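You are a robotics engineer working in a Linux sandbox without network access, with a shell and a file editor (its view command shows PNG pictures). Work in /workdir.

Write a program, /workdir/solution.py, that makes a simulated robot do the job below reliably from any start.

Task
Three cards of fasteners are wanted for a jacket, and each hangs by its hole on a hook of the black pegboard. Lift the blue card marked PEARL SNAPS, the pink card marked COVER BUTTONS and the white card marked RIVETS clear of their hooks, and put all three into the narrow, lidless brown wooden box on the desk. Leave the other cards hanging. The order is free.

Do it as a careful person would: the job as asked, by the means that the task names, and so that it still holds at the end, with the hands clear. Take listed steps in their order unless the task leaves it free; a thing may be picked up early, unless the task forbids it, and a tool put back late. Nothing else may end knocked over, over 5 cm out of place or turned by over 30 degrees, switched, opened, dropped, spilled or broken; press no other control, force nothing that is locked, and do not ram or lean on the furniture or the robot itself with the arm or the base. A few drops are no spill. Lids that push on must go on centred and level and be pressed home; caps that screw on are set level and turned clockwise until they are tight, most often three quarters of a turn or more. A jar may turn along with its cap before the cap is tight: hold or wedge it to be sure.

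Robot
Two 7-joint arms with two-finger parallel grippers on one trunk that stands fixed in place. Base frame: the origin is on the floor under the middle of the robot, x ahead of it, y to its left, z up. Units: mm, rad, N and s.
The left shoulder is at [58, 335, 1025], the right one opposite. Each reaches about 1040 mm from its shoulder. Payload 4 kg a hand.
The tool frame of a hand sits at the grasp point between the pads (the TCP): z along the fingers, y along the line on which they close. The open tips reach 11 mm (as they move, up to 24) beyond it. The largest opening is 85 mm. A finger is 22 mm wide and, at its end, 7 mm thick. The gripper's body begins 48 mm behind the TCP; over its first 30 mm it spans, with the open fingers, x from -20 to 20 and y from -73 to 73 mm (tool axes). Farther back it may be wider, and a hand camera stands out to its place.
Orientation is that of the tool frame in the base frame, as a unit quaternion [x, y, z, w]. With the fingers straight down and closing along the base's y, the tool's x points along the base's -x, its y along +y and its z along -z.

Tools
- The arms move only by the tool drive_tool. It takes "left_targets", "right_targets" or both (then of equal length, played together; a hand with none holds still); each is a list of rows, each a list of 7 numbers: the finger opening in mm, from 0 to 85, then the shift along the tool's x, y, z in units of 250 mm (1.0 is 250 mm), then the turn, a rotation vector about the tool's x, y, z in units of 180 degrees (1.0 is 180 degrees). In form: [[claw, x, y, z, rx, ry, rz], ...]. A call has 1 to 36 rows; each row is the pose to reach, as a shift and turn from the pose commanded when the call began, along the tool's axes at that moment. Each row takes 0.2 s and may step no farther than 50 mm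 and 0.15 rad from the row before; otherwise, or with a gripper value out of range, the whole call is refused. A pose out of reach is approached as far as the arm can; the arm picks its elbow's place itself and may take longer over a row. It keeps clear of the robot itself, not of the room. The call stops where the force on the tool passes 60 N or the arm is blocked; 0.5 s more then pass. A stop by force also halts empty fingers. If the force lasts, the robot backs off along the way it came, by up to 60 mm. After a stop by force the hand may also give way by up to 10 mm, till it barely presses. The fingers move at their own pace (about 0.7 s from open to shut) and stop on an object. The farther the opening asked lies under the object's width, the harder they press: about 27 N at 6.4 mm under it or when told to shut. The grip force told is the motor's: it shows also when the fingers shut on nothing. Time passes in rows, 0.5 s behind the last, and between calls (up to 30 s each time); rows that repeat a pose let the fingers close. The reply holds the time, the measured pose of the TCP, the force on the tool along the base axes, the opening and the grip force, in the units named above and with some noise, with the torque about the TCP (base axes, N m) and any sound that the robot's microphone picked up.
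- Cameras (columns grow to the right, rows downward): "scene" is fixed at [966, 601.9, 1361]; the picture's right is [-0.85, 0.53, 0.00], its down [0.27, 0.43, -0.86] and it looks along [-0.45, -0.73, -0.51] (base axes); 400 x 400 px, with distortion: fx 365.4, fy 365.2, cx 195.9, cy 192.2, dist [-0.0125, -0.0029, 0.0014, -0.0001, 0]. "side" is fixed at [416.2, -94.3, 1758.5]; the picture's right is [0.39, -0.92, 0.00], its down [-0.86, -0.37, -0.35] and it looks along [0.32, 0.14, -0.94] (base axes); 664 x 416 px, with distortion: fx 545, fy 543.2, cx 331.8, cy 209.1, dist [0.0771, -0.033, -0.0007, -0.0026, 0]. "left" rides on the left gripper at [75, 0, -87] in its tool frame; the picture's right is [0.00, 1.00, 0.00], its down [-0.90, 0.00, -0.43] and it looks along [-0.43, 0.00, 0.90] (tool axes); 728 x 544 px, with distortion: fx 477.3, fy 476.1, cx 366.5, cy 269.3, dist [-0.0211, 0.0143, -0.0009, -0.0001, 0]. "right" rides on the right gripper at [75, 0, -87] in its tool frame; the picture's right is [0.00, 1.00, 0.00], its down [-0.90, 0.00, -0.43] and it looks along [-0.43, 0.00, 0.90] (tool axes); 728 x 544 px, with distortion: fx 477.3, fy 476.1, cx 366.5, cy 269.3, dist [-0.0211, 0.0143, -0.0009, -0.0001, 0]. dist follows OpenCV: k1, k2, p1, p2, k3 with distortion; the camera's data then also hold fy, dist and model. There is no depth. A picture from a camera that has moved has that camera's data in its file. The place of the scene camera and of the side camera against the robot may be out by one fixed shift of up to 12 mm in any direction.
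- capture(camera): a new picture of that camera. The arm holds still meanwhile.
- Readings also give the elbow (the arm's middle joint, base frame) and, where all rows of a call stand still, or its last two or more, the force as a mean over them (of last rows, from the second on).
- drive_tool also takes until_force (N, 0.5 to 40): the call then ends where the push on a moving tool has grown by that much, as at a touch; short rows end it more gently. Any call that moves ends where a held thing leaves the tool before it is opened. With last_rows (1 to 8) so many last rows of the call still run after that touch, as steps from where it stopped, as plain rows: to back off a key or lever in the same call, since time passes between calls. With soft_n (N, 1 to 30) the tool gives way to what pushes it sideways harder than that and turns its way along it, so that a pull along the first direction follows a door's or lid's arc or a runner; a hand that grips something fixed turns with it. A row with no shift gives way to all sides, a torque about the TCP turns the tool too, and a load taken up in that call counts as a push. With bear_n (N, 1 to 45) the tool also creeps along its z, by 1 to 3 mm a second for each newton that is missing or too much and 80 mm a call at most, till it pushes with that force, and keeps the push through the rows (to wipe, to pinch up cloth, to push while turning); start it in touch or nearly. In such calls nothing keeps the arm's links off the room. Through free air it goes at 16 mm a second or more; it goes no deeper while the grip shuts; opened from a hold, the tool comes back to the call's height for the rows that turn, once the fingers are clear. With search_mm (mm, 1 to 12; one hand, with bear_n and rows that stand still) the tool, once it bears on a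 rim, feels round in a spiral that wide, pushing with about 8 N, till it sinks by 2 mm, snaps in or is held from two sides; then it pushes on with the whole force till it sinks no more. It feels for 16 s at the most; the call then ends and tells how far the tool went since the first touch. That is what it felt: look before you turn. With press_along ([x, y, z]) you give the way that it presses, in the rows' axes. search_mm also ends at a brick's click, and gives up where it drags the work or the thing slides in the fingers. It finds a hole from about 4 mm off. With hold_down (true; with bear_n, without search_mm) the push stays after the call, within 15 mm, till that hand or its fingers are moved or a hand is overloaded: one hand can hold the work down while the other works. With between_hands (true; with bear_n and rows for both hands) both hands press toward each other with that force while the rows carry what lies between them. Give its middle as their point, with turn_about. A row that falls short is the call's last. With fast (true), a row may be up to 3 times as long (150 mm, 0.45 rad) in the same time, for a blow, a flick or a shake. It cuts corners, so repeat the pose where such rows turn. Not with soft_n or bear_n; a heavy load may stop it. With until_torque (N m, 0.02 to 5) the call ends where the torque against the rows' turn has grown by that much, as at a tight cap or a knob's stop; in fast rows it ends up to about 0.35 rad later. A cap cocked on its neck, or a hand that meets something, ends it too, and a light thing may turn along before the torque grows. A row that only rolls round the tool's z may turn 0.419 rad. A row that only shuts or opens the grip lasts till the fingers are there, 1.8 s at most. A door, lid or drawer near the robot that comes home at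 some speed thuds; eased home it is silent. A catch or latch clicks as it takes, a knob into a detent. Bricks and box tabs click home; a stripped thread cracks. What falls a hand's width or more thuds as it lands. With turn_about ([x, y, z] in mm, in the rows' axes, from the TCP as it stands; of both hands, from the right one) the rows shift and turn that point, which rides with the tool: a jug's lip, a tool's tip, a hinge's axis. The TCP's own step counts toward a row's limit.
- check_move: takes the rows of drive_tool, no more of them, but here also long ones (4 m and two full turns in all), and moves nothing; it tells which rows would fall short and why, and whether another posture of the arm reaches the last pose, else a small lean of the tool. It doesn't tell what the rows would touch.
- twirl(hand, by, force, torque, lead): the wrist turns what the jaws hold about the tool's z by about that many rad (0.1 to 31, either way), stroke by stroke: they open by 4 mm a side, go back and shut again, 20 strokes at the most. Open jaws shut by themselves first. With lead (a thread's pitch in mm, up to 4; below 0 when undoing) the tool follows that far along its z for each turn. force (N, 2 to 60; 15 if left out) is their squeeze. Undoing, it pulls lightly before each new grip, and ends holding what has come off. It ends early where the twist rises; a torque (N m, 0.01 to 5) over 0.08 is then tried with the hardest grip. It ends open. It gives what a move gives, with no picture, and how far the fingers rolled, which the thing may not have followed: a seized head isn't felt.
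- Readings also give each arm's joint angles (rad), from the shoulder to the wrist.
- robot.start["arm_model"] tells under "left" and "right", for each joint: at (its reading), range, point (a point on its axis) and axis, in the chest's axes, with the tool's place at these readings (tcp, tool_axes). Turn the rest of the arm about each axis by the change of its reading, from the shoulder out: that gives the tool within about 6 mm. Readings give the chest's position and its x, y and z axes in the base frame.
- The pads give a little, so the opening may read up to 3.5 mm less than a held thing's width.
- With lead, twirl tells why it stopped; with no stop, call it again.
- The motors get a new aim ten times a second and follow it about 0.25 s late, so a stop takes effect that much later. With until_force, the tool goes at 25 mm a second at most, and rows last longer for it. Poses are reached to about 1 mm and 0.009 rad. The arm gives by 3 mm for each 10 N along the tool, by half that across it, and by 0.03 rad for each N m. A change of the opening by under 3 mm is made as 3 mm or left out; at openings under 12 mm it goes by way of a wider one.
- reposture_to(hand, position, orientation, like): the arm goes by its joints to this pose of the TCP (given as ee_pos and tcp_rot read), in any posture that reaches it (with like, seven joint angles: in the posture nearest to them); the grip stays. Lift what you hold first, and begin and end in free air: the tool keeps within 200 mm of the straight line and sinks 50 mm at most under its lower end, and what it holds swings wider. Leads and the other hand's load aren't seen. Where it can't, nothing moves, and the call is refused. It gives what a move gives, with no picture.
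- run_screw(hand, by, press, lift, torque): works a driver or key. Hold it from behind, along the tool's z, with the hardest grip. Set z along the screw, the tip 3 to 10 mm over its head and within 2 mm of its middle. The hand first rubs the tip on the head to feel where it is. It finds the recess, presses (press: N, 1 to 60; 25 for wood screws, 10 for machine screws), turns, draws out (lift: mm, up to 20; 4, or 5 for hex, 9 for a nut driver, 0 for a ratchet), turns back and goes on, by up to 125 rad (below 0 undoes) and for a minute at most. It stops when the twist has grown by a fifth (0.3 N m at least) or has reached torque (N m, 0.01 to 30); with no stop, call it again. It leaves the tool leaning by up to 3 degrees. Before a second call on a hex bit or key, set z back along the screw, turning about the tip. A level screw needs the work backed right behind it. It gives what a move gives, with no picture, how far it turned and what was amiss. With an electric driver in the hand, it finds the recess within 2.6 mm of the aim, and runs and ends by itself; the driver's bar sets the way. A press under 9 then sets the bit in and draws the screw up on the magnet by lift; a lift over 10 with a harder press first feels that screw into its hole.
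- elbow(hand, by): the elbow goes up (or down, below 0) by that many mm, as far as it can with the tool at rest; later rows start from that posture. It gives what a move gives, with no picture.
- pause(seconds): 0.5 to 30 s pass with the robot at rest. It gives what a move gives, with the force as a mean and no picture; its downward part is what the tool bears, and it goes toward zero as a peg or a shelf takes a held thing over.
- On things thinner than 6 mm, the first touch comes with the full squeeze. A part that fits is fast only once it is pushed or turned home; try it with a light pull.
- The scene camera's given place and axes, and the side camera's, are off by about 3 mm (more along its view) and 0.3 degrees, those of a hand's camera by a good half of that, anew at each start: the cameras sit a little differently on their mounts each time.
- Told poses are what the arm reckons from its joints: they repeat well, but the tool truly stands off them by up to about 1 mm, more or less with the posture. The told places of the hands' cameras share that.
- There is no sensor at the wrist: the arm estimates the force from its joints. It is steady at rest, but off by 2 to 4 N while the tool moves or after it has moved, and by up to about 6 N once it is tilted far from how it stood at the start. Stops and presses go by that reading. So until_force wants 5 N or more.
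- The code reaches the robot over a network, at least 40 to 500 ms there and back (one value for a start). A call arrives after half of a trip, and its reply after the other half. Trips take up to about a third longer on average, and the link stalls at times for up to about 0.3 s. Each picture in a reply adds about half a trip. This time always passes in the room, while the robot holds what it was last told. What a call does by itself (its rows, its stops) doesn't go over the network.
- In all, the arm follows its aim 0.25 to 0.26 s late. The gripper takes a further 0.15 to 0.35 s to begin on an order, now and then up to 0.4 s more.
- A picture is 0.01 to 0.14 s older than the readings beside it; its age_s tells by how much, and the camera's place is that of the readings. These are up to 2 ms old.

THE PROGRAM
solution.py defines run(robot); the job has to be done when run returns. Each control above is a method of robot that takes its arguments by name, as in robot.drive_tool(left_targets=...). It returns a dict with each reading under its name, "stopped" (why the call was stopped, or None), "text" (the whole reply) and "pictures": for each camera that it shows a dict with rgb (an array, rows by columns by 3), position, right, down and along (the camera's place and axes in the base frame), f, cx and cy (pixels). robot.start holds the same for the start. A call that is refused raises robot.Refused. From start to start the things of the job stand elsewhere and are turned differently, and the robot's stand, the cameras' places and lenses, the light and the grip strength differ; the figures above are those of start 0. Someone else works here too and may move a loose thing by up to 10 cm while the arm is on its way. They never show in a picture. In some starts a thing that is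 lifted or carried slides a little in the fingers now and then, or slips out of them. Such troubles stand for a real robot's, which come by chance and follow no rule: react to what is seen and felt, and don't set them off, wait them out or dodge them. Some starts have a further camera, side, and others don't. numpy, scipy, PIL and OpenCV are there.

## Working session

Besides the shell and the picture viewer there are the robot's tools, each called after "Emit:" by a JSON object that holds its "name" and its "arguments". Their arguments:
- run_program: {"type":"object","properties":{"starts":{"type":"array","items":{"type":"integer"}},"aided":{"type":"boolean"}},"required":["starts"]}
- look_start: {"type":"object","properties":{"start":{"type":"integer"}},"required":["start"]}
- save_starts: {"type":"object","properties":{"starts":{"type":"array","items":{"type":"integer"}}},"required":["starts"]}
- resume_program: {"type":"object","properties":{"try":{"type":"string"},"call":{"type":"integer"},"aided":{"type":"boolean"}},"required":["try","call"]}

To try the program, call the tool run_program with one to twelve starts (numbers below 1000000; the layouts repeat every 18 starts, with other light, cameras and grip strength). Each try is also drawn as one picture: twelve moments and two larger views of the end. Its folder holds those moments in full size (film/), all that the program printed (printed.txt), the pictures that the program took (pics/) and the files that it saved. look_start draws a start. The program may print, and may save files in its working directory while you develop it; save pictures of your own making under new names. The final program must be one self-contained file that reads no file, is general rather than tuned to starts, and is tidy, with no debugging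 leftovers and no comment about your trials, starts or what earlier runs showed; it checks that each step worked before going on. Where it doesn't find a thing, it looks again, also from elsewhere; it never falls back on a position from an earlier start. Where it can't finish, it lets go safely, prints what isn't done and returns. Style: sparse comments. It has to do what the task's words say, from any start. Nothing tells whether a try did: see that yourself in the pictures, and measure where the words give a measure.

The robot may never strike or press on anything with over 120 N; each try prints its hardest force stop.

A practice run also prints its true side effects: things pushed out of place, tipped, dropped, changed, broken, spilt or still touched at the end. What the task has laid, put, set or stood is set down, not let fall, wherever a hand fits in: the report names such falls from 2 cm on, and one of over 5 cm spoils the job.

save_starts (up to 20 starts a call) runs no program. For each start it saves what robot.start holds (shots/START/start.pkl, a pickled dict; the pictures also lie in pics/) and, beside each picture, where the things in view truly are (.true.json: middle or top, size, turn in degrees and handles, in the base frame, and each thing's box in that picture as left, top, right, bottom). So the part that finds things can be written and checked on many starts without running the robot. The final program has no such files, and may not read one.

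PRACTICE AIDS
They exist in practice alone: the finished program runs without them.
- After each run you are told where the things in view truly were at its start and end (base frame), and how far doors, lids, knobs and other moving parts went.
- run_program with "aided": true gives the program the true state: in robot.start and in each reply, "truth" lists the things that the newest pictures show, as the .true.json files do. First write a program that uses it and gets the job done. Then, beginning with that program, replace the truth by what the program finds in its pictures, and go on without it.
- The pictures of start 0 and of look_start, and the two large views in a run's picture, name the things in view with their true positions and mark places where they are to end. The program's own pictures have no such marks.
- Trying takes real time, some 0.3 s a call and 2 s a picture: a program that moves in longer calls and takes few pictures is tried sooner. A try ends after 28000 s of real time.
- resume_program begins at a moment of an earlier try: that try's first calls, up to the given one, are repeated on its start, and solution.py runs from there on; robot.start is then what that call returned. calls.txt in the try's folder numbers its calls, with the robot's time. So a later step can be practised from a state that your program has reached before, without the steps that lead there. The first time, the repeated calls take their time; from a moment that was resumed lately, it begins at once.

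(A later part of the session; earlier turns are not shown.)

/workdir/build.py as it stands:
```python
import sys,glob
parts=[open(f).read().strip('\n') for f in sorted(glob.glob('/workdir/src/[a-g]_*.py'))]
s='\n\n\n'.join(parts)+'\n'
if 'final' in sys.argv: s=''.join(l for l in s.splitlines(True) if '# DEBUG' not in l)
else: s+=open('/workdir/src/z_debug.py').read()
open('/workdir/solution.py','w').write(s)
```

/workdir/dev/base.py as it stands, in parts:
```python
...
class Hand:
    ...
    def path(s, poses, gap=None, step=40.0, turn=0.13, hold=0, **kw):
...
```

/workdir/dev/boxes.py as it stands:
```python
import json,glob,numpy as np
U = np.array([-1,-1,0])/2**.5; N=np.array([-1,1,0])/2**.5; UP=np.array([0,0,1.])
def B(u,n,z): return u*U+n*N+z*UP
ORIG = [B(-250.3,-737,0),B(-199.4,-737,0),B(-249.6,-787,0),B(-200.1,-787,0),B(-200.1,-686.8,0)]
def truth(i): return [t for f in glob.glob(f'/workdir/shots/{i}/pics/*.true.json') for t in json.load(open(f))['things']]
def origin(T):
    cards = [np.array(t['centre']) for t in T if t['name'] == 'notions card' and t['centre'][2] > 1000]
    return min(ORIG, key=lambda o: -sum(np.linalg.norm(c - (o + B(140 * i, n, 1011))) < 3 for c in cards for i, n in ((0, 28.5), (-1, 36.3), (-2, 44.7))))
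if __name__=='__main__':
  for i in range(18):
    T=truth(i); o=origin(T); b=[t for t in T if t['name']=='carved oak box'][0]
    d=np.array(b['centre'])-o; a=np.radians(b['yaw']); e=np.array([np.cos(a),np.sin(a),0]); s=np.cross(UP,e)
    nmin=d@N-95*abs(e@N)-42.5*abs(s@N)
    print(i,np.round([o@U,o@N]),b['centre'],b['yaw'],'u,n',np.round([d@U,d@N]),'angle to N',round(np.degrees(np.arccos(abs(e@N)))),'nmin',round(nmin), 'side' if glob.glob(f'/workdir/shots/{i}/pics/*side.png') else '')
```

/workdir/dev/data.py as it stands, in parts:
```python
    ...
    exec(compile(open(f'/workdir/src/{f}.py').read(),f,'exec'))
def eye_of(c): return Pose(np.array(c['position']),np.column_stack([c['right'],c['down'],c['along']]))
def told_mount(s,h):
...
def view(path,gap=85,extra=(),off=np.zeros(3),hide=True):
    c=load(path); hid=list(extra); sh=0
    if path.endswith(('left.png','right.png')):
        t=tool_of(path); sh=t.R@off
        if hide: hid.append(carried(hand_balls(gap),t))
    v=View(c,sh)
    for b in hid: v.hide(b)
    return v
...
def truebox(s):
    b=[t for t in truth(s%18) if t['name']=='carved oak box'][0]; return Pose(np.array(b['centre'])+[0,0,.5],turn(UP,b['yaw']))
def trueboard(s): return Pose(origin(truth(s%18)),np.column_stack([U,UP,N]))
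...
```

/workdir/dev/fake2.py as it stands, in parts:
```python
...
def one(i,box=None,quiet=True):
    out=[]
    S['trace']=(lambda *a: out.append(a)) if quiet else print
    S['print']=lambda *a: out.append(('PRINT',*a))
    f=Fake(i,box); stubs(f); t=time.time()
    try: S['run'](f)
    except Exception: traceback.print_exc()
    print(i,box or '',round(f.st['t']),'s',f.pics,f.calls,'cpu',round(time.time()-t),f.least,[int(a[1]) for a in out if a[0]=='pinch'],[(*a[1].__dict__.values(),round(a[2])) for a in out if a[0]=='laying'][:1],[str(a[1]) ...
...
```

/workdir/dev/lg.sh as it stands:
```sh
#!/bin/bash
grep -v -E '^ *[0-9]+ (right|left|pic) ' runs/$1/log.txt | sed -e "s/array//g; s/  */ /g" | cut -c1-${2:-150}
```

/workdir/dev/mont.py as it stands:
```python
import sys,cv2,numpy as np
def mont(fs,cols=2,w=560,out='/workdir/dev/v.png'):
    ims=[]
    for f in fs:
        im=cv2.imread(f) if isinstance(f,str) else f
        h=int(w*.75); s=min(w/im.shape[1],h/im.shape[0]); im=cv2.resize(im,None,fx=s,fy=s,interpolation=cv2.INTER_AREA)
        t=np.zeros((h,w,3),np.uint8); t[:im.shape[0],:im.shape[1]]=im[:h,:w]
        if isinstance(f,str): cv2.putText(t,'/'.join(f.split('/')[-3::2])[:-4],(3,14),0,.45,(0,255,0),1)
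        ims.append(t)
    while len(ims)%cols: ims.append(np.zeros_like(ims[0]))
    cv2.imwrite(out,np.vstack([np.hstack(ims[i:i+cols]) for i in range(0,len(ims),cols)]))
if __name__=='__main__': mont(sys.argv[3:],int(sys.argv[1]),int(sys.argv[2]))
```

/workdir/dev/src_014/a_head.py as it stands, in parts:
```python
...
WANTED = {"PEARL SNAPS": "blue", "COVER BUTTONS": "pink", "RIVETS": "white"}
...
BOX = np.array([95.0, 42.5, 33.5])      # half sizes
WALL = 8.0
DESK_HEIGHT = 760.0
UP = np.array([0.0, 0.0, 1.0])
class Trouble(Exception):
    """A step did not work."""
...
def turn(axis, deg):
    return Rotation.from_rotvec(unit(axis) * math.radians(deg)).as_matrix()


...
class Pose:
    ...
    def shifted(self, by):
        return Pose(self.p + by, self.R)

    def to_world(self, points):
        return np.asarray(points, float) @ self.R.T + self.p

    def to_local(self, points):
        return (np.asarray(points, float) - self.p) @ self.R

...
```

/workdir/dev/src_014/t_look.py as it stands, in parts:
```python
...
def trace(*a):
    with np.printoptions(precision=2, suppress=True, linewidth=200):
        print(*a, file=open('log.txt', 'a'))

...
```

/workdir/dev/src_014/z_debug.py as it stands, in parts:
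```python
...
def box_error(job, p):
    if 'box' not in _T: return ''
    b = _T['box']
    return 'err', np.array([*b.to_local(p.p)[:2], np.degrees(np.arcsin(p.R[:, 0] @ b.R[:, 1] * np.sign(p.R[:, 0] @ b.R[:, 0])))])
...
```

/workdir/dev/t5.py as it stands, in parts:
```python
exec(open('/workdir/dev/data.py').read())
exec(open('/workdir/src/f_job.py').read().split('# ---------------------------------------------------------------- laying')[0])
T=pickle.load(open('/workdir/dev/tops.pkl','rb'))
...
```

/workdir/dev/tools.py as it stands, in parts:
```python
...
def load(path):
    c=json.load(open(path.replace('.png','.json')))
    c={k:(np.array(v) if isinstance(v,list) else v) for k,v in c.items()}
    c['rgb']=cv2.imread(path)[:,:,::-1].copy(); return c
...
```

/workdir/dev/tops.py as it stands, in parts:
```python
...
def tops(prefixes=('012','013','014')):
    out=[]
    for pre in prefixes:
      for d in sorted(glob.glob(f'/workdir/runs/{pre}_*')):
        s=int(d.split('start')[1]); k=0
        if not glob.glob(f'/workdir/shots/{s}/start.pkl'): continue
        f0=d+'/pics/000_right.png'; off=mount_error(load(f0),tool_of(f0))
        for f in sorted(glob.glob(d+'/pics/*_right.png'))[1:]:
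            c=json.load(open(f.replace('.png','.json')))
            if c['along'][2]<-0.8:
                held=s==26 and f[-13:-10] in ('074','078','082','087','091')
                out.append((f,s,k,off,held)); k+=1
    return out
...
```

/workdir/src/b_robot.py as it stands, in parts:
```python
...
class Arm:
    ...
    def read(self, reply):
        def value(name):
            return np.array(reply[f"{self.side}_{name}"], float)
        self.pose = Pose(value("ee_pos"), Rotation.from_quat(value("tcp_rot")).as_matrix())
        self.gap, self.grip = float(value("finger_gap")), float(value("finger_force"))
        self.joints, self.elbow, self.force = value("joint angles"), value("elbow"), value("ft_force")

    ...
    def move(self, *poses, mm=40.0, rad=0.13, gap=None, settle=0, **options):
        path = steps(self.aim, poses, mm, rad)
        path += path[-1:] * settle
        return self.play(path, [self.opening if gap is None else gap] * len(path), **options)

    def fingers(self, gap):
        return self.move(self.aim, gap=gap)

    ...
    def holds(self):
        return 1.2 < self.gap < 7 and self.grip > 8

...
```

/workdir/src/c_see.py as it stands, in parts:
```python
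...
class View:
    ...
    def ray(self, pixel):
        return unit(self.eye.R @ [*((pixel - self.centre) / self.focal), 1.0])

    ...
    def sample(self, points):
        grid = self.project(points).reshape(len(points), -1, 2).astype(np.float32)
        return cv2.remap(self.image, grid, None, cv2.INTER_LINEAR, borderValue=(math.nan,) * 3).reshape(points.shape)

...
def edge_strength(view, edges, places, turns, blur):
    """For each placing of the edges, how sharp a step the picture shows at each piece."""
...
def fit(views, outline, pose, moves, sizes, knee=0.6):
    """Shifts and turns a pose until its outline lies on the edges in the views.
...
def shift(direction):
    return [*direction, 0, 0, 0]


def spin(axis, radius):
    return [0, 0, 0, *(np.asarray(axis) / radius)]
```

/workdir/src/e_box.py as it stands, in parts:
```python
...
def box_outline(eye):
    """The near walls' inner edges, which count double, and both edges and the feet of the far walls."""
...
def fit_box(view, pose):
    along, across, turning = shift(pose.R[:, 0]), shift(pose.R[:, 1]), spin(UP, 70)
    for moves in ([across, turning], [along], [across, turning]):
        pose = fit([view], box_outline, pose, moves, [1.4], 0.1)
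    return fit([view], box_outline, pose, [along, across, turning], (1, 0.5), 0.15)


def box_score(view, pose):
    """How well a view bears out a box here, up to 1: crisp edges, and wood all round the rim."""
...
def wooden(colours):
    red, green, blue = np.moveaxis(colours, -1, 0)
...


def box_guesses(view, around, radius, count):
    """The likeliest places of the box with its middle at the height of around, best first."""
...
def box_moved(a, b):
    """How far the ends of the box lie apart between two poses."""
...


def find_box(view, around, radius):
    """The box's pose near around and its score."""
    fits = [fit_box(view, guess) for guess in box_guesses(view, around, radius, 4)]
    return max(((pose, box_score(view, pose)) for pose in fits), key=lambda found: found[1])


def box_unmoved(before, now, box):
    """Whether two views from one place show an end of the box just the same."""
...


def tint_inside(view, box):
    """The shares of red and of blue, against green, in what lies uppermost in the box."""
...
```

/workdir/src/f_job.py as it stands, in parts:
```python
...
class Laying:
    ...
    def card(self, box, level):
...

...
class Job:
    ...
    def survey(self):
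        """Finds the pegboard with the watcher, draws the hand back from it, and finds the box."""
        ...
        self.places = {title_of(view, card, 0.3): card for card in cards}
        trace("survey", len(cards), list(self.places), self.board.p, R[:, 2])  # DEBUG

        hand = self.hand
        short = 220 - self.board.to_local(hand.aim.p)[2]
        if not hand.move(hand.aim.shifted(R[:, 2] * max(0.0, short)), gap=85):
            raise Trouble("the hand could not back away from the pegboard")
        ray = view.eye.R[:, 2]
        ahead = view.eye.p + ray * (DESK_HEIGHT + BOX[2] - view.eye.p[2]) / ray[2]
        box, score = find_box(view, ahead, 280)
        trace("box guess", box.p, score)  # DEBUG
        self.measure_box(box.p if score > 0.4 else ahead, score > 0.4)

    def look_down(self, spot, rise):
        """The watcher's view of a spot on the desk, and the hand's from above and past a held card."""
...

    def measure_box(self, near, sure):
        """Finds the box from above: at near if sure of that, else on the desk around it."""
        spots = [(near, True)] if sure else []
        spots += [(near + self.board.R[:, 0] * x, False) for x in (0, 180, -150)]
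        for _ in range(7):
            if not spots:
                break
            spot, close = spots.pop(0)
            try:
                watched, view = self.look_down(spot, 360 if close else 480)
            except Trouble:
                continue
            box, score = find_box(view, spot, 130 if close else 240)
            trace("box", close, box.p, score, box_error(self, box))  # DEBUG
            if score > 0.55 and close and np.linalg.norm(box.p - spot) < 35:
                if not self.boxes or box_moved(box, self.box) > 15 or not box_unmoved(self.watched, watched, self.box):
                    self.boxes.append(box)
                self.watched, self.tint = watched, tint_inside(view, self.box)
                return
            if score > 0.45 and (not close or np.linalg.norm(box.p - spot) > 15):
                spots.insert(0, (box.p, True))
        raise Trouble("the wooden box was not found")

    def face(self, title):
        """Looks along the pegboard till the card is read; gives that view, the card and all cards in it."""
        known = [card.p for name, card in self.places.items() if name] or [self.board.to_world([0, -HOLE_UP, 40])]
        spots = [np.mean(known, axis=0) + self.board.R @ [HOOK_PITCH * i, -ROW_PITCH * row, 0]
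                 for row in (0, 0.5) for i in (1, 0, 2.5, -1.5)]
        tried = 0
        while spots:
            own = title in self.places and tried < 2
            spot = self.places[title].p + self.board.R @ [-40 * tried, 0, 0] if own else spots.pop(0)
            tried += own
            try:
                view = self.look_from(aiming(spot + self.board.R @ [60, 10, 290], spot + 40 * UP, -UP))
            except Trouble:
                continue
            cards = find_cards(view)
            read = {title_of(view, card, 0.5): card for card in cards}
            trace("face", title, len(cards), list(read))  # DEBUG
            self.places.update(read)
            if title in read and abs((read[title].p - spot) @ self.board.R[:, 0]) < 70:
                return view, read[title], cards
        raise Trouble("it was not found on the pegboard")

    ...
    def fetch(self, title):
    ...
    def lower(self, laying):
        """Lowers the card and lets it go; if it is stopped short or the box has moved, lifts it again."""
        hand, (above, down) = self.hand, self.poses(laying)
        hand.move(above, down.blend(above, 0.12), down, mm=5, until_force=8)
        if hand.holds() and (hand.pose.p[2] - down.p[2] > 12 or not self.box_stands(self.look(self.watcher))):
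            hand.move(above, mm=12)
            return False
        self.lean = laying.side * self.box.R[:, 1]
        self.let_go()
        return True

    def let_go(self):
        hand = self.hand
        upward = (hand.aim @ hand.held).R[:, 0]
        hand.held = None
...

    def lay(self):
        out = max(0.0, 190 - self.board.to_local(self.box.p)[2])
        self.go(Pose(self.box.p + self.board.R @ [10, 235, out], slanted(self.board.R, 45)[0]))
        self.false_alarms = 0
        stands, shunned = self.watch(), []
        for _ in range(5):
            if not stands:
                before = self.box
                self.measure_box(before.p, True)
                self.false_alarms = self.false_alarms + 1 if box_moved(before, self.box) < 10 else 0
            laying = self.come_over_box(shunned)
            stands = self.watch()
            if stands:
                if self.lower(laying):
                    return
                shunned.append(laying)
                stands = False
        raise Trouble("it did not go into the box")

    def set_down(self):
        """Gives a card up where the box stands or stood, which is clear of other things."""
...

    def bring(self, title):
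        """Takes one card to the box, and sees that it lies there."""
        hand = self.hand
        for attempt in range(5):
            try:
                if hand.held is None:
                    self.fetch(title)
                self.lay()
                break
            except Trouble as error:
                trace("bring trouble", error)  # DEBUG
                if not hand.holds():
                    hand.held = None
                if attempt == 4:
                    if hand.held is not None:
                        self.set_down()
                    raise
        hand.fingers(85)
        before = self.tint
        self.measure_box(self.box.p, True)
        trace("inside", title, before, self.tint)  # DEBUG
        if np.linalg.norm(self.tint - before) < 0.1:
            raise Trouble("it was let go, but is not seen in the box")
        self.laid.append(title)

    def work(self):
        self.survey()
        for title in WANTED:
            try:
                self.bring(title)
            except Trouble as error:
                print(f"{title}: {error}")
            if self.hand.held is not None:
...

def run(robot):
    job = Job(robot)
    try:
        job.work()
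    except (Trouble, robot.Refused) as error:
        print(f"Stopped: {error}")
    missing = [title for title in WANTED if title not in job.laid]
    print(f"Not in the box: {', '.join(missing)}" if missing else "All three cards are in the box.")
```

```bash
cd /workdir && cat > dev/t6.py <<'E'
exec(open('/workdir/dev/data.py').read())
def err(p,b): return np.array([*b.to_local(p.p)[:2], np.degrees(np.arcsin(p.R[:, 0] @ b.R[:, 1] * np.sign(p.R[:, 0] @ b.R[:, 0])))])
import os
if not os.path.exists('/workdir/dev/g.pkl'):
  D=[]
  for d in sorted(glob.glob('/workdir/runs/01[3-7]_*')):
    s=int(d.split('start')[1]); ref=None; k=0
    for f in sorted(glob.glob(d+'/pics/*_right.png'))[1:]:
        c=json.load(open(f.replace('.png','.json')))
        if c['along'][2]>-0.8 or (s==26 and f[-13:-10] in ('074','078','082','087','091')) or c['position'][2]>1200: continue
        v=view(f); tb=truebox(s)
        if ref is None: ref=fit_box(v,tb)
        D.append((f,s,k,[(g.p,g.R) for g in box_guesses(v,tb.p+[40,40,0],130,4)],(ref.p,ref.R))); k+=1
  pickle.dump(D,open('/workdir/dev/g.pkl','wb')); sys.exit()
D=pickle.load(open('/workdir/dev/g.pkl','rb'))
def fb(view,pose,k1,k2):
    along, across, turning = shift(pose.R[:, 0]), shift(pose.R[:, 1]), spin(UP, 70)
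    for moves in ([across, turning], [along], [across, turning]):
        pose = fit([view], box_outline, pose, moves, [1.4], k1)
    return fit([view], box_outline, pose, [along, across, turning], (1, 0.5), k2)
def obj(v,p,k):
    st=edge_strength(v, box_outline(p.to_local(v.eye.p)), p.p[None], p.R[None], 1.2)[0]; return np.nanmean(st/(st+k))
def wood(v,pose):
    corners = (BOX - [WALL / 2, WALL / 2, 0]) * [[-1, -1, 1], [1, -1, 1], [1, 1, 1], [-1, 1, 1]]
    c = v.sample(pose.to_world([np.linspace(corners[i - 1], corners[i], 20) for i in range(4)])); c=c[~np.isnan(c[...,0])]
    return wooden(c).mean() if len(c)>=40 else 0
for k1,k2 in eval(sys.argv[1]):
    E={'sc':[],'o.1':[],'o.2':[]}
    for f,s,k,G,ref in D:
        v=view(f); F=[fb(v,Pose(*g),k1,k2) for g in G]; ref=Pose(*ref)
        for n,key in (('sc',lambda p:box_score(v,p)),('o.1',lambda p:obj(v,p,.1)*wood(v,p)),('o.2',lambda p:obj(v,p,.2)*wood(v,p))):
            p=max(F,key=key); E[n].append([*err(p,ref),s,k,key(p),max([key(q) for q in F if box_moved(q,ref)>30] or [0])])
    for n,e in E.items():
        e=np.array(e); A=np.abs(e[:,:3]); print(k1,k2,n,len(e),'rms',np.sqrt((A**2).mean(0)),'max',A.max(0),'across>3.5',[(int(r[3]),int(r[4]),round(float(r[1]))) for r in e if abs(r[1])>3.5],'min score %.2f maxfalse %.2f'%(e[:,5].min(),e[:,6].max()))
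E
time python3 dev/t6.py; (python3 dev/t6.py "[(.1,.15),(.3,.3)]" > /tmp/a & python3 dev/t6.py "[(.2,.2)]" > /tmp/b; wait; cat /tmp/a /tmp/b)
```

```text
0.1 0.15 sc 88 rms [3.  1.3 0.2] max [19.2  5.8  0.7] across>3.5 [(19, 2, -5), (19, 3, -6), (20, 0, -5), (20, 1, -5), (100, 2, 5), (100, 3, 5)] min score 0.52 maxfalse 0.54
0.1 0.15 o.1 88 rms [3.  1.3 0.2] max [19.2  5.8  0.7] across>3.5 [(19, 2, -5), (19, 3, -6), (20, 0, -4), (20, 1, -4), (100, 2, 5), (100, 3, 5)] min score 0.34 maxfalse 0.35
0.1 0.15 o.2 88 rms [3.2 1.3 0.2] max [19.2  5.8  0.7] across>3.5 [(19, 0, -5), (19, 2, -5), (19, 3, -6), (20, 0, -4), (20, 1, -4), (100, 2, 5)] min score 0.24 maxfalse 0.25
0.3 0.3 sc 88 rms [4.1 1.7 0.2] max [23.5  9.1  0.6] across>3.5 [(19, 0, -5), (19, 2, -5), (19, 3, -6), (20, 1, -5), (100, 2, 5), (100, 3, 5), (108, 3, -9)] min score 0.48 maxfalse 0.54
0.3 0.3 o.1 88 rms [4.1 1.7 0.2] max [23.5  9.1  0.6] across>3.5 [(19, 0, -5), (19, 2, -5), (19, 3, -6), (20, 1, -4), (100, 2, 5), (100, 3, 5), (108, 3, -9)] min score 0.34 maxfalse 0.36
0.3 0.3 o.2 88 rms [4.5 1.5 0.2] max [23.5  5.8  0.6] across>3.5 [(19, 0, -5), (19, 1, -5), (19, 2, -5), (19, 3, -6), (20, 1, -4), (100, 2, 5), (100, 3, 5)] min score 0.24 maxfalse 0.28
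0.2 0.2 sc 88 rms [3.2 1.7 0.2] max [19.2  9.1  0.6] across>3.5 [(19, 0, -5), (19, 2, -5), (19, 3, -6), (20, 1, -5), (100, 2, 5), (100, 3, 5), (108, 3, -9)] min score 0.52 maxfalse 0.54
0.2 0.2 o.1 88 rms [3.2 1.7 0.2] max [19.2  9.1  0.6] across>3.5 [(19, 0, -5), (19, 2, -5), (19, 3, -6), (20, 1, -4), (100, 2, 5), (100, 3, 5), (108, 3, -9)] min score 0.34 maxfalse 0.37
0.2 0.2 o.2 88 rms [3.7 1.4 0.2] max [19.2  5.8  0.6] across>3.5 [(19, 0, -5), (19, 1, -5), (19, 2, -5), (19, 3, -6), (20, 1, -4), (100, 2, 5)] min score 0.24 maxfalse 0.28
real	0m14.411s
user	0m14.048s
sys	0m0.488s
```

```bash
cd /workdir && cat > dev/t7.py <<'E'
exec(open('/workdir/dev/data.py').read())
def err(p,b): return np.array([*b.to_local(p.p)[:2], np.degrees(np.arcsin(p.R[:, 0] @ b.R[:, 1] * np.sign(p.R[:, 0] @ b.R[:, 0])))])
D=pickle.load(open('/workdir/dev/g.pkl','rb'))
rng=np.random.default_rng(int(sys.argv[1]))
for f,s,k,G,ref in D:
    v=view(f); ref=Pose(*ref); at=ref.p+turn(UP,rng.uniform(0,360))@[rng.uniform(0,100),0,0]
    p,sc=find_box(v,at,130); e=err(p,ref)
    if np.abs(e).max()>6.5 or sc<.6:
        G=box_guesses(v,at,130,4); print(s,k,e,round(sc,2),'ref',round(box_score(v,fit_box(v,ref)),2),[err(g,ref).round() for g in G][:3])
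E
python3 dev/t7.py 0 > /tmp/a & python3 dev/t7.py 1 > /tmp/b; wait; cat /tmp/a /tmp/b | sed 's/array//g' | tr -s ' '
```

```text
105 1 [10.7 0.3 -0.2] 0.72 ref 0.66 [([6., 4., 0.]), ([30., -2., 0.]), ([ 5., -2., 12.])]
105 3 [10.7 -0.2 -0. ] 0.74 ref 0.72 [([8., 7., 0.]), ([4., 0., 8.]), ([-49., 82., 40.])]
108 2 [ 0.1 -8.7 -0.1] 0.61 ref 0.74 [([-24., -23., 1.]), ([-24., -13., -7.]), ([ 12., -23., 1.])]
27 1 [ 8.2 -0.4 0.1] 0.67 ref 0.76 [([ 5., -1., 2.]), ([32., 0., 2.]), ([ 1., 21., -2.])]
27 2 [6.6 0. 0.1] 0.69 ref 0.72 [([ 4., -2., 2.]), ([-9., 18., 2.]), ([26., 12., -2.])]
27 3 [18.7 -0.5 -0.1] 0.51 ref 0.71 [([ 4., 14., 2.]), ([29., 9., -6.]), ([ -0., -60., -10.])]
101 3 [-0.2 0.3 -0. ] 0.6 ref 0.61 [([-3., -3., -0.]), ([ 15., -21., -0.]), ([-80., 72., 8.])]
105 1 [11. 0.4 0.1] 0.72 ref 0.66 [([8., 9., 0.]), ([29., -3., 0.]), ([ 4., -2., 12.])]
105 3 [10.9 0.2 0.1] 0.74 ref 0.72 [([7., 6., 0.]), ([-49., 82., 44.]), ([ 47., -122., 88.])]
108 2 [-16.5 0.7 0.2] 0.62 ref 0.74 [([-24., -24., 1.]), ([-25., -13., -7.]), ([ 12., -23., 1.])]
```

```bash
cd /workdir && python3 - <<'E'
def sub(path,a,b):
    s=open(path).read(); assert s.count(a)==1,(path,a,s.count(a)); open(path,'w').write(s.replace(a,b))
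sub('src/e_box.py','''def find_box(view, around, radius):
    """The box's pose near around and its score."""
    fits = [fit_box(view, guess) for guess in box_guesses(view, around, radius, 4)]
''','''def find_box(view, near, radius):
    """The box's pose within radius of the pose near, and its score."""
    fits = [fit_box(view, guess) for guess in [near] + box_guesses(view, near.p, radius, 4)]
''')
sub('src/f_job.py','''        ahead = view.eye.p + ray * (DESK_HEIGHT + BOX[2] - view.eye.p[2]) / ray[2]
''','''        ahead = Pose(view.eye.p + ray * (DESK_HEIGHT + BOX[2] - view.eye.p[2]) / ray[2], np.eye(3))
''')
sub('src/f_job.py','self.measure_box(box.p if score > 0.4 else ahead, score > 0.4)','self.measure_box(box if score > 0.4 else ahead, likely=score > 0.4)')
s=open('src/f_job.py').read()
a=s.index('    def measure_box'); b=s.index('    def face')
s=s[:a]+'''    def measure_box(self, near, likely=True):
        """Looks for the box from above, at near if that is likely and then around it, till two looks agree."""
        looks = [(near, True)] * int(likely) + [(near.shifted(self.board.R[:, 0] * x), False) for x in (0, 180, -150)]
        for _ in range(9):
            if not looks:
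                break
            guess, close = looks.pop(0)
            try:
                watched, view = self.look_down(guess.p, 360 if close else 480)
            except Trouble:
                continue
            box, score = find_box(view, guess, 130 if close else 240)
            trace("box", close, box.p, score, box_error(self, box))  # DEBUG
            if close and box_moved(box, guess) < 25:
                if score > 0.48:
                    if not self.boxes or not box_unmoved(self.watched, watched, self.box) or box_moved(box, self.box) > 20:
                        self.boxes.append(box)
                    self.watched, self.tint = watched, tint_inside(view, self.box)
                    return
            elif score > 0.42:
                looks.insert(0, (box, True))
        raise Trouble("the wooden box was not found")

'''+s[b:]
a=s.index('    def bring'); b=s.index('def run(')
s=s[:a]+'''    def bring(self, title):
        """Takes one card to the box, till it is seen lying there."""
        hand, tint = self.hand, self.tint
        for _ in range(4):
            try:
                if hand.held is None:
                    self.fetch(title)
                self.lay()
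                trouble = "it was let go, but is not seen in the box"
            except (Trouble, self.robot.Refused) as error:
                trace("bring trouble", error)  # DEBUG
                trouble = error
                if hand.held is not None and hand.holds():
                    continue
            hand.held = None
            hand.fingers(85)
            self.measure_box(self.box)
            trace("inside", title, tint, self.tint)  # DEBUG
            if np.linalg.norm(self.tint - tint) > 0.1:
                self.laid.append(title)
                return
        print(f"{title}: {trouble}")
        if hand.held is not None:
            self.set_down()

    def work(self):
        self.survey()
        for title in WANTED:
            self.bring(title)


'''+s[b:]
s=s.replace("self.measure_box(before.p, True)","self.measure_box(before)")
s=s.replace('''            self.let_go()
            return

''','''            self.let_go()
            return
        raise Trouble("there is no place to set the card down")

''')
open('src/f_job.py','w').write(s)
E
sed -n '/def fetch/,/def level/p' src/f_job.py
```

```text
    def fetch(self, title):
        hand = self.hand
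        hand.fingers(85)
        pinch = self.plan_pinch(*self.measure(title))
        self.go(pinch.standoff)
        if not (hand.move(pinch.approach[0], mm=20) and hand.move(*pinch.approach[1:], mm=8, rad=0.04)):
            hand.move(pinch.approach[0], pinch.standoff, mm=10)
            raise Trouble("the fingers met something beside it")
        path, gaps = pinch.closing(18)
        if hand.play(path + path[-1:], gaps + gaps[-1:]) and hand.fingers(0) and hand.holds():
            out, start = self.board.R[:, 2], hand.aim
            free = start.shifted(out * (HOOK_LENGTH + 13 - pinch.depth) + 3.5 * UP)
            if hand.move(start.shifted(3 * out + 1.5 * UP), free, mm=4) and hand.holds():
                hand.held = pinch.held
                hand.move(free.shifted(self.board.R @ [-30, 0, 58]), mm=30)
                return
        hand.fingers(14)
        clear = hand.aim.shifted(-45 * pinch.way)
        hand.move(clear, clear.shifted(70 * self.board.R[:, 2]), mm=8)
        raise Trouble("it did not come off its hook")

    # ---- laying a card

    def level(self, laying):
```

```bash
cd /workdir && python3 - <<'E'
def sub(path,a,b):
    s=open(path).read(); assert s.count(a)==1,(path,a,s.count(a)); open(path,'w').write(s.replace(a,b))
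s=open('src/f_job.py').read()
a=s.index('            if close and box_moved(box, guess) < 25:'); b=s.index('    def face')
s=s[:a]+'''            agreed = close and box_moved(box, guess) < 25
            if agreed and score > 0.48:
                stood = self.boxes and box_moved(box, self.box) < 20 and box_unmoved(self.watched, watched, self.box)
                if not stood:
                    self.boxes.append(box)
                self.watched, self.tint = watched, tint_inside(view, self.box)
                return
            if not agreed and score > 0.42:
                looks.insert(0, (box, True))
        raise Trouble("the wooden box was not found")

'''+s[b:]
open('src/f_job.py','w').write(s)
sub('src/f_job.py','''                hand.move(free.shifted(self.board.R @ [-30, 0, 58]), mm=30)
                return
''','''                hand.move(free.shifted(self.board.R @ [-30, 0, 58]), mm=30)
                return
            hand.move(start, mm=4, until_force=10)
''')
E
cat > dev/t8.py <<'E'
exec(open('/workdir/dev/data.py').read())
D=pickle.load(open('/workdir/dev/g.pkl','rb')); out=[]
for f,s,k,G,ref in D:
    if k>0: continue
    v=view(f); ref=Pose(*ref); bd=trueboard(s); sc=[]
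    for du in (-90,-130):
      for yaw in (0,25,-25):
        g=Pose(ref.p+U*du,turn(UP,yaw)@ref.R); p=fit_box(v,g)
        if box_moved(p,ref)>40: sc.append(box_score(v,p))
    out.append((s,round(float(max(sc)),2),round(float(box_score(v,ref)),2)))
print(out)
E
python3 dev/t8.py
```

```text
[(25, 0.31, 0.75), (19, 0.3, 0.73), (20, 0.37, 0.78), (22, 0.32, 0.87), (26, 0.28, 0.82), (27, 0.36, 0.77), (28, 0.42, 0.77), (31, 0.21, 0.73), (35, 0.27, 0.84), (44, 0.3, 0.82), (100, 0.43, 0.84), (101, 0.31, 0.65), (102, 0.22, 0.78), (103, 0.24, 0.77), (104, 0.24, 0.66), (105, 0.3, 0.84), (106, 0.33, 0.76), (107, 0.27, 0.77), (108, 0.31, 0.74), (111, 0.31, 0.72), (113, 0.24, 0.82), (114, 0.27, 0.74)]
```

```bash
cd /workdir && sed -i 's/agreed and score > 0.48/agreed and score > 0.5/' src/f_job.py && cat > dev/hack1.py <<'E'


# dev only: corrupt the program's beliefs to exercise its recovery paths
_lay0, _pinch0, _stands0 = Job.lay, Job.plan_pinch, Job.box_stands
_H = {'lay': 0, 'pinch': 0, 'lie': 0}
def _lay(self):
    _H['lay'] += 1
    b = self.box
    if _H['lay'] == 1:
        self.boxes[-1] = Pose(b.p + self.board.R @ [-75, 0, -45], turn(UP, 20) @ b.R)
        self.watched.image = np.roll(self.watched.image, 40, axis=1)
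    if _H['lay'] == 2:
        self.boxes[-1] = Pose(b.to_world([45, 0, 0]), b.R); _H['lie'] = 2
        self.watched.image = np.roll(self.watched.image, 30, axis=1)
    if _H['lay'] == 3:
        self.boxes[-1] = Pose(b.p + self.board.R @ [-90, 0, 0], b.R); _H['lie'] = 2
        self.watched.image = np.roll(self.watched.image, 30, axis=1)
    trace('HACK lay', _H)
    _lay0(self)
def _stands(self, view):
    if _H['lie']:
        _H['lie'] -= 1
        return True
    return _stands0(self, view)
def _pinch(self, card, others):
    _H['pinch'] += 1
    if _H['pinch'] == 3: card = card.shifted(self.board.R @ [0, 0, 22])
    return _pinch0(self, card, others)
Job.lay, Job.plan_pinch, Job.box_stands = _lay, _pinch, _stands
E
python3 build.py && cat dev/hack1.py >> solution.py && python3 dev/fake2.py q 7 | cut -c1-300
```

```text
7  164 s 29 87 cpu 6 {'elb': 40, 'sew': 99, 'mach': 51, 'board': 8, 'tray': 9, 'nb': 7, 'slack': 0.08} [52, 46, 38] [(1, 1, 32, -7, 0, 76)] ["the hand can't reach into the box", 'All three cards are in the box.']
```

Emit:
{"name": "run_program", "arguments": {"starts": [120,121], "aided": true}}

```text
start 120: the program ran to its end; ended at 256 s after 161 calls; force stops 0; side effects: none; picture: runs/018_start120/film.png
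truly, at the start (base frame, mm): notions card middle [642.0, -360.0, 1011.0], turned -135.0 degrees; carved oak box middle [733.0, -40.0, 793.0], turned -159.0 degrees; notions card middle [736.0, -255.0, 1011.0], turned -135.0 degrees; notions card middle [829.0, -150.0, 1012.0], turned -135.0 degrees; sewing machine handwheel middle [594.0, 282.0, 950.0], turned to 0.0 degrees (shut 0.0, open 360.0); sewing box lid middle [481.0, 255.0, 872.0], turned to -0.0 degrees (shut 0.0, open 100.0); paint bottle middle [641.0, -344.0, 1179.0], turned -118.0 degrees; notions card middle [532.0, -447.0, 1012.0], turned -135.0 degrees; paint bottle middle [581.0, -404.0, 1187.0], turned -125.0 degrees; paint bottle middle [672.0, -312.0, 1186.0], turned -131.0 degrees; paint bottle middle [549.0, -436.0, 1195.0], turned -131.0 degrees; paint bottle middle [704.0, -280.0, 1186.0], turned -143.0 degrees; paint bottle middle [517.0, -467.0, 1189.0], turned -124.0 degrees; paint bottle middle [736.0, -248.0, 1183.0], turned -139.0 degrees; paint bottle middle [768.0, -216.0, 1183.0], turned -122.0 degrees; sunflower sewing box middle [481.0, 255.0, 810.0], turned 135.0 degrees
truly, at the end (base frame, mm): notions card middle [744.0, -36.0, 785.0], turned 111.0 degrees; carved oak box middle [734.0, -40.0, 793.0], turned -159.0 degrees; notions card middle [747.0, -34.0, 789.0], turned 111.0 degrees; notions card middle [734.0, -39.0, 792.0], turned 111.0 degrees; paint bottle middle [768.0, -216.0, 1183.0], turned -122.0 degrees; sewing machine handwheel middle [594.0, 282.0, 950.0], turned to 0.0 degrees (shut 0.0, open 360.0); paint bottle middle [736.0, -248.0, 1183.0], turned -139.0 degrees; paint bottle middle [800.0, -185.0, 1183.0], turned -154.0 degrees; paint bottle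 middle [704.0, -280.0, 1186.0], turned -143.0 degrees; paint bottle middle [672.0, -312.0, 1186.0], turned -131.0 degrees; paint bottle middle [641.0, -344.0, 1179.0], turned -118.0 degrees; notions card middle [939.0, -63.0, 1011.0], turned -135.0 degrees; sewing box lid middle [481.0, 255.0, 872.0], turned to -0.0 degrees (shut 0.0, open 100.0); paint bottle middle [581.0, -404.0, 1187.0], turned -125.0 degrees; sewing machine middle [739.0, 428.0, 898.0], turned -135.0 degrees; notions card middle [532.0, -447.0, 1012.0], turned -135.0 degrees
truly, parts that move: sewing machine handwheel turns from 0 (shut) to 360 (open) degrees: 0 at the start, 0 to 0 on the way, 0 at the end; sewing box lid turns from 0 (shut) to 100 (open) degrees: -0 at the start, -0 to -0 on the way, -0 at the end; sewing machine stitch dial turns from 0 (shut) to 120 (open) degrees: 0 at the start, 0 to 0 on the way, 0 at the end
All three cards are in the box.

start 121: the program ran to its end; ended at 271 s after 165 calls; force stops 0; side effects: none; picture: runs/018_start121/film.png
truly, at the start (base frame, mm): notions card middle [713.0, -360.0, 1011.0], turned -135.0 degrees; carved oak box middle [754.0, 39.0, 793.0], turned 102.0 degrees; notions card middle [806.0, -255.0, 1011.0], turned -135.0 degrees; notions card middle [900.0, -150.0, 1012.0], turned -135.0 degrees; notions card middle [416.0, -657.0, 1011.0], turned -135.0 degrees; notions card middle [510.0, -552.0, 1011.0], turned -135.0 degrees; paint bottle middle [588.0, -467.0, 1189.0], turned -124.0 degrees; sewing box lid middle [552.0, 255.0, 872.0], turned to -0.0 degrees (shut 0.0, open 100.0); notions card middle [411.0, -651.0, 851.0], turned -135.0 degrees; sewing machine handwheel middle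 [664.0, 282.0, 950.0], turned to 0.0 degrees (shut 0.0, open 360.0); notions card middle [603.0, -447.0, 1012.0], turned -135.0 degrees; paint bottle middle [619.0, -436.0, 1195.0], turned -131.0 degrees; notions card middle [504.0, -546.0, 852.0], turned -135.0 degrees; sunflower sewing box middle [552.0, 255.0, 810.0], turned 135.0 degrees; paint bottle middle [651.0, -404.0, 1187.0], turned -125.0 degrees; notions card middle [614.0, -459.0, 851.0], turned -135.0 degrees
truly, at the end (base frame, mm): notions card middle [754.0, 43.0, 785.0], turned -169.0 degrees; carved oak box middle [755.0, 40.0, 793.0], turned 101.0 degrees; notions card middle [753.0, 50.0, 789.0], turned -169.0 degrees; notions card middle [755.0, 38.0, 792.0], turned -169.0 degrees; sewing machine handwheel middle [664.0, 282.0, 950.0], turned to 0.0 degrees (shut 0.0, open 360.0); paint bottle middle [839.0, -216.0, 1183.0], turned -122.0 degrees; paint bottle middle [807.0, -248.0, 1183.0], turned -139.0 degrees; paint bottle middle [870.0, -185.0, 1183.0], turned -154.0 degrees; sewing box lid middle [552.0, 255.0, 872.0], turned to -0.0 degrees (shut 0.0, open 100.0); paint bottle middle [775.0, -280.0, 1186.0], turned -143.0 degrees; paint bottle middle [743.0, -312.0, 1186.0], turned -131.0 degrees; paint bottle middle [711.0, -344.0, 1179.0], turned -118.0 degrees; notions card middle [1010.0, -63.0, 1011.0], turned -135.0 degrees; sunflower sewing box middle [552.0, 255.0, 810.0], turned 135.0 degrees; sewing machine middle [810.0, 428.0, 898.0], turned -135.0 degrees; sewing machine cord middle [894.0, 103.0, 769.0]
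truly, parts that move: sewing box lid turns from 0 (shut) to 100 (open) degrees: -0 at the start, -0 to -0 on the way, -0 at the end; sewing machine handwheel turns from 0 (shut) to 360 (open) degrees: 0 at the start, 0 to 0 on the way, 0 at the end; open carton back flap turns from 90 (shut) to -40 (open) degrees: -0 at the start, -0 to -0 on the way, -0 at the end
All three cards are in the box.
```

```bash
cd /workdir && dev/lg.sh 018_start120 125 | grep -v -E ' face | pinch '; echo; dev/lg.sh 018_start121 110 | grep -E 'HACK|box |stopped|trouble|MOVED'
```

```text
 4 survey 7 [None, 'RIVETS', 'COVER BUTTONS', 'PEARL SNAPS'] [ 858.08 -181.77 1061.92] [-0.7 0.71 0. ]
 5 box guess [731.75 -40.94 793.5 ] 0.64
 5 elbow right 0.15 (np.float64(0.3183171284661233), np.float64(0.0038488142523982996))
 6 box True [732.89 -40.09 793.5 ] 0.85 ('err', ([ 0.13, 0.04, -0.24]))
 9 card [ 641.07 -360.27 1011.03] [ 0. -0.18 0. ] [-0.19 0. 26.5 ] [-0.71 0.71 0. ] ('err', ([0.85, 0.03, 0.46]))
 9 HACK lay {'lay': 1, 'pinch': 1, 'lie': 0}
 10 held None None ('true', ([-31.56, 0.05, 29.02]))
 10 unmoved? 0.14 -0.03
 11 box True [732.08 -40.51 793.5 ] 0.86 ('err', ([1.04, 0.14, 0.15]))
 12 box True [732.92 -40.18 793.5 ] 0.87 ('err', ([ 0.14, 0.14, -0.26]))
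 12 laying Laying(way=-1, side=1, lean_deg=20, tilt_deg=0, along=0) 28.29
 13 held None None ('true', ([-31.5 , -0.43, 29.45]))
 13 unmoved? 0.79 0.68
 13 stopped in row 20 (right hand): the force on the tool changed by as much as was asked; the commanded pose now lies on the
 13 unmoved? 0.61 0.57
 14 box True [734.01 -39.68 793.5 ] 0.86 ('err', ([-1.06, 0.06, -0.26]))
 14 unmoved? 0.82 0.71
 14 laying Laying(way=-1, side=1, lean_deg=20, tilt_deg=0, along=-12) 33.09
 15 held None None ('true', ([-33.49, -0.67, 34.39]))
 15 unmoved? 0.97 0.96
 15 stopped in row 20 (right hand): the force on the tool changed by as much as was asked; the commanded pose now lies on the
 15 unmoved? 0.94 0.94
 16 box True [732.97 -40.27 793.5 ] 0.88 ('err', ([ 0.12, 0.24, -0.05]))
 16 unmoved? 0.93 0.84
 16 inside PEARL SNAPS [1.47 0.66] [0.92 1.2 ]
 17 card [ 734.25 -254.66 1011.67] [ 0. -0.57 0. ] [ 0. 0. 35.5] [-0.71 0.71 0. ] ('err', ([1. , 0.67, 1.48]))
 18 HACK lay {'lay': 2, 'pinch': 2, 'lie': 2}
 18 held [-28.48 -0. 25.33] [-0. 0. 1.72] ('true', ([-27.21, 1.22, 25.77]))
 18 laying Laying(way=-1, side=1, lean_deg=20, tilt_deg=0, along=0) 42.93
 19 held None None ('true', ([-28. , -0.04, 26.4 ]))
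 19 stopped in row 11 (right hand): the force on the tool changed by as much as was asked; the commanded pose now lies on the
 20 box True [732.95 -40.74 793.5 ] 0.89 ('err', ([ 1.25, 0.31, -0.05]))
 21 box True [733.79 -40.42 793.5 ] 0.87 ('err', ([ 0.35, 0.31, -0.46]))
 21 laying Laying(way=-1, side=1, lean_deg=20, tilt_deg=0, along=-12) 40.18
 21 held None None ('true', ([-28.87, -0.05, 30.7 ]))
 21 unmoved? 0.98 0.96
 22 unmoved? 0.97 0.94
 23 box True [733.79 -40.42 793.5 ] 0.84 ('err', ([ 0.35, 0.31, -0.46]))
 23 unmoved? 0.96 0.79
 23 inside COVER BUTTONS [0.92 1.2 ] [1.33 1.01]
 25 card [ 827.1 -150.38 1012.16] [ 0. -0.24 0. ] [ 0.44 0. 42. ] [-0.7 0.71 0. ] ('err', ([1.61, 0.16, 1.08]))
 25 bring trouble it did not come off its hook
 25 elbow right 0.2 (np.float64(0.5682464919659908), np.float64(0.003554017924835253))
 26 box True [733.94 -40.25 793.5 ] 0.86 ('err', ([ 0.14, 0.22, -0.26]))
 26 unmoved? 0.98 0.97
 26 inside RIVETS [1.33 1.01] [1.32 1.01]
 28 card [ 826.87 -150.62 1012.49] [0. 0.34 0. ] [ 0.14 0. 40.5 ] [-0.7 0.72 0. ] ('err', ([1.96, 0.49, 1.04]))
 28 HACK lay {'lay': 3, 'pinch': 4, 'lie': 2}
 28 elbow right 0.17 (np.float64(0.7603929106980636), np.float64(0.0021408805050723793))
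 28 held [-28.98 0. 23.83] [-0. -0. 2.29] ('true', ([-29.1 , -0.08, 25.31]))
 29 laying Laying(way=-1, side=1, lean_deg=20, tilt_deg=0, along=12) 59.85
 29 held None None ('true', ([-29.88, -0.74, 26.63]))
 29 stopped in row 10 (right hand): the force on the tool changed by as much as was asked; the commanded pose now lies on the
 30 box True [732.69 -39.38 793.5 ] 0.85 ('err', ([ 1. , -1.05, -0.01]))
 31 box True [733.83 -40.45 793.5 ] 0.85 ('err', ([ 0.32, 0.36, -0.26]))
 32 laying Laying(way=-1, side=1, lean_deg=20, tilt_deg=0, along=0) 42.4
 32 held [-29.98 0. 24.33] [-0. -0. -0.05] ('true', ([-29.07, 0.19, 26.04]))
 32 unmoved? 0.95 0.92
 32 unmoved? 0.95 0.88
 33 box True [733.68 -39.76 793.5 ] 0.86 ('err', ([ 0.21, -0.34, -0.26]))
 33 unmoved? 0.79 0.88
 33 inside RIVETS [1.33 1.01] [1.08 0.95]

 4 box guess [753.75 38.49 793.5 ] 0.7
 5 box True [757.09 37.33 793.5 ] 0.81 ('err', ([-2.28, -2.68, -0.27]))
 12 HACK lay {'lay': 1, 'pinch': 1, 'lie': 0}
 13 box True [756.26 39.2 793.5 ] 0.92 ('err', ([-0.27, -2.25, -0.12]))
 14 box True [757.33 40.7 793.5 ] 0.71 ('err', ([ 0.97, -3.61, -0.29]))
 16 box True [752.88 37.57 793.5 ] 0.73 ('err', ([-1.16, 1.39, -0.14]))
 18 HACK lay {'lay': 2, 'pinch': 2, 'lie': 2}
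 18 stopped in row 11 (right hand): the force on the tool changed by as much as was asked; the commanded pose 
 19 TRUE BOX MOVED [754. 39. 793.5] [755. 40. 793.5] 3.07
 20 box True [756.76 18.95 793.5 ] 0.62 ('err', ([-21. , 2.29, 0.56]))
 21 box True [752.97 38.7 793.5 ] 0.8 ('err', ([-0.89, 2.24, 0.56]))
 22 box True [753.65 38.31 793.5 ] 0.75 ('err', ([-1.4 , 1.65, 0.39]))
 24 bring trouble it did not come off its hook
 26 box True [753.56 38.31 793.5 ] 0.74 ('err', ([-1.39, 1.74, 0.15]))
 27 HACK lay {'lay': 3, 'pinch': 4, 'lie': 2}
 29 box True [758.22 41.21 793.5 ] 0.87 ('err', ([ 0.58, -3.39, 0.56]))
 30 box True [753.02 38.72 793.5 ] 0.74 ('err', ([-0.88, 2.19, 0.56]))
 32 box True [753.3 38.26 793.5 ] 0.75 ('err', ([-1.38, 2. , 0.15]))
```

```bash
cd /workdir && python3 - <<'E'
def sub(path,a,b):
    s=open(path).read(); assert s.count(a)==1,(path,a,s.count(a)); open(path,'w').write(s.replace(a,b))
sub('src/f_job.py','''                self.false_alarms = self.false_alarms + 1 if box_moved(before, self.box) < 10 else 0
''','''                self.false_alarms += 1
                if box_moved(before, self.box) > 10:
                    self.false_alarms, shunned = 0, []
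''')
E
python3 build.py && cat > dev/rnd.py <<'E'
import sys; sys.argv=[sys.argv[0]]+sys.argv[1:]
exec(open('/workdir/dev/fake2.py').read().split("if __name__")[0])
rng=np.random.default_rng(int(sys.argv[1]))
for k in range(int(sys.argv[2])):
    while True:
        u,n,yaw=rng.uniform(-420,-235),rng.uniform(55,340),rng.uniform(0,180)
        a=math.radians(yaw); ax=np.array([math.cos(a),math.sin(a),0]); ay=np.cross(UP,ax)
        hu=95*abs(ax@U)+42*abs(ay@U); hn=95*abs(ax@N)+42*abs(ay@N)
        if n-hn>10 and n+hn<395 and u+hu<-185: break
    one(int(rng.integers(18)),(round(u),round(n),round(yaw)))
E
(python3 dev/rnd.py 0 40 > /tmp/a & python3 dev/rnd.py 1 40 > /tmp/b; wait); cat /tmp/a /tmp/b > /tmp/c; grep -c "\['All three" /tmp/c; grep -v "\['All three" /tmp/c | sed 's/ s .*cpu//; s/{.*}//' | cut -c1-150; grep -o "'sew': [-0-9]*" /tmp/c | sort -k2 -g | head -5 | tr '\n' ' '; grep -o "'mach': [-0-9]*" /tmp/c | sort -k2 -g | head -5| tr '\n' ' '; grep -o "'elb': [-0-9]*" /tmp/c | sort -k2 -g | head -3| tr '\n' ' '
```

```text
76
13 (-313, 110, 95) 45 2  [52] [] ["the hand can't reach into the box", "the hand can't reach into the box", "the hand can't reach into the box", "the 
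17 (-313, 111, 145) 45 2  [52] [] ["the hand can't reach into the box", "the hand can't reach into the box", "the hand can't reach into the box", "the
16 (-372, 76, 46) 46 2  [52] [] ["the hand can't reach into the box", "the hand can't reach into the box", "the hand can't reach into the box", "the h
13 (-291, 92, 68) 45 2  [52] [] ["the hand can't reach into the box", "the hand can't reach into the box", "the hand can't reach into the box", "the h
'sew': -17 'sew': -10 'sew': -7 'sew': 14 'sew': 31 'mach': -5 'mach': 29 'mach': 31 'mach': 31 'mach': 33 'elb': 13 'elb': 26 'elb': 44 
```

```bash
cd /workdir && grep -E "'sew': (-|1[0-9],)|'mach': -|'elb': 1[0-9]," /tmp/c | sed 's/ s .*cpu//' | cut -c1-190; python3 - <<'E'
exec(open('/workdir/dev/data.py').read())
for i in range(18):
    b=truebox(i); bd=trueboard(i); l=bd.to_local(b.p); print(i,(round(l[0]),round(l[2]),round(np.degrees(np.arctan2(b.R[1,0],b.R[0,0]))%180)),np.round(bd.p[:2]),end='; ')
E
```

```text
11 (-310, 297, 26) 145 5 {'elb': 71, 'sew': 14, 'mach': 67, 'board': 8, 'tray': 9, 'nb': 7, 'slack': 0.14} [52, 46, 40] [(-1, 1, 20, 0, 0, 36)] ['All three cards are in the box.']
11 (-384, 339, 44) 146 5 {'elb': 71, 'sew': -17, 'mach': -5, 'board': 8, 'tray': 9, 'nb': 7, 'slack': 0.14} [52, 46, 40] [(-1, 1, 20, 0, 0, 35)] ['All three cards are in the box.']
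5 (-274, 271, 107) 144 5 {'elb': 13, 'sew': 90, 'mach': 60, 'board': 8, 'tray': 9, 'nb': 7, 'slack': 0.08} [52, 46, 40] [(-1, 1, 20, 0, 0, 33)] ['All three cards are in the box.']
0 (-347, 323, 36) 143 5 {'elb': 73, 'sew': -7, 'mach': 29, 'board': 8, 'tray': 9, 'nb': 7, 'slack': 0.16} [52, 46, 40] [(-1, 1, 20, 0, 0, 35)] ['All three cards are in the box.']
0 (-329, 332, 51) 141 5 {'elb': 73, 'sew': -10, 'mach': 54, 'board': 8, 'tray': 9, 'nb': 7, 'slack': 0.16} [52, 46, 40] [(-1, 1, 20, 0, 0, 35)] ['All three cards are in the box.']
0 (-326, 271, 139) [ 698. -344.]; 1 (-267, 166, 105) [ 662. -380.]; 2 (-282, 151, 49) [ 733. -380.]; 3 (-274, 243, 137) [ 698. -415.]; 4 (-314, 187, 110) [ 662. -380.]; 5 (-264, 217, 157) [ 627. -344.]; 6 (-250, 192, 131) [ 698. -344.]; 7 (-288, 144, 83) [ 627. -344.]; 8 (-264, 276, 120) [ 662. -380.]; 9 (-271, 284, 162) [ 698. -415.]; 10 (-269, 91, 45) [ 662. -380.]; 11 (-270, 204, 140) [ 662. -380.]; 12 (-291, 190, 21) [ 662. -380.]; 13 (-311, 281, 102) [ 733. -380.]; 14 (-269, 237, 108) [ 698. -415.]; 15 (-298, 180, 4) [ 662. -380.]; 16 (-283, 190, 161) [ 698. -344.]; 17 (-286, 151, 112) [ 627. -344.]; 
```

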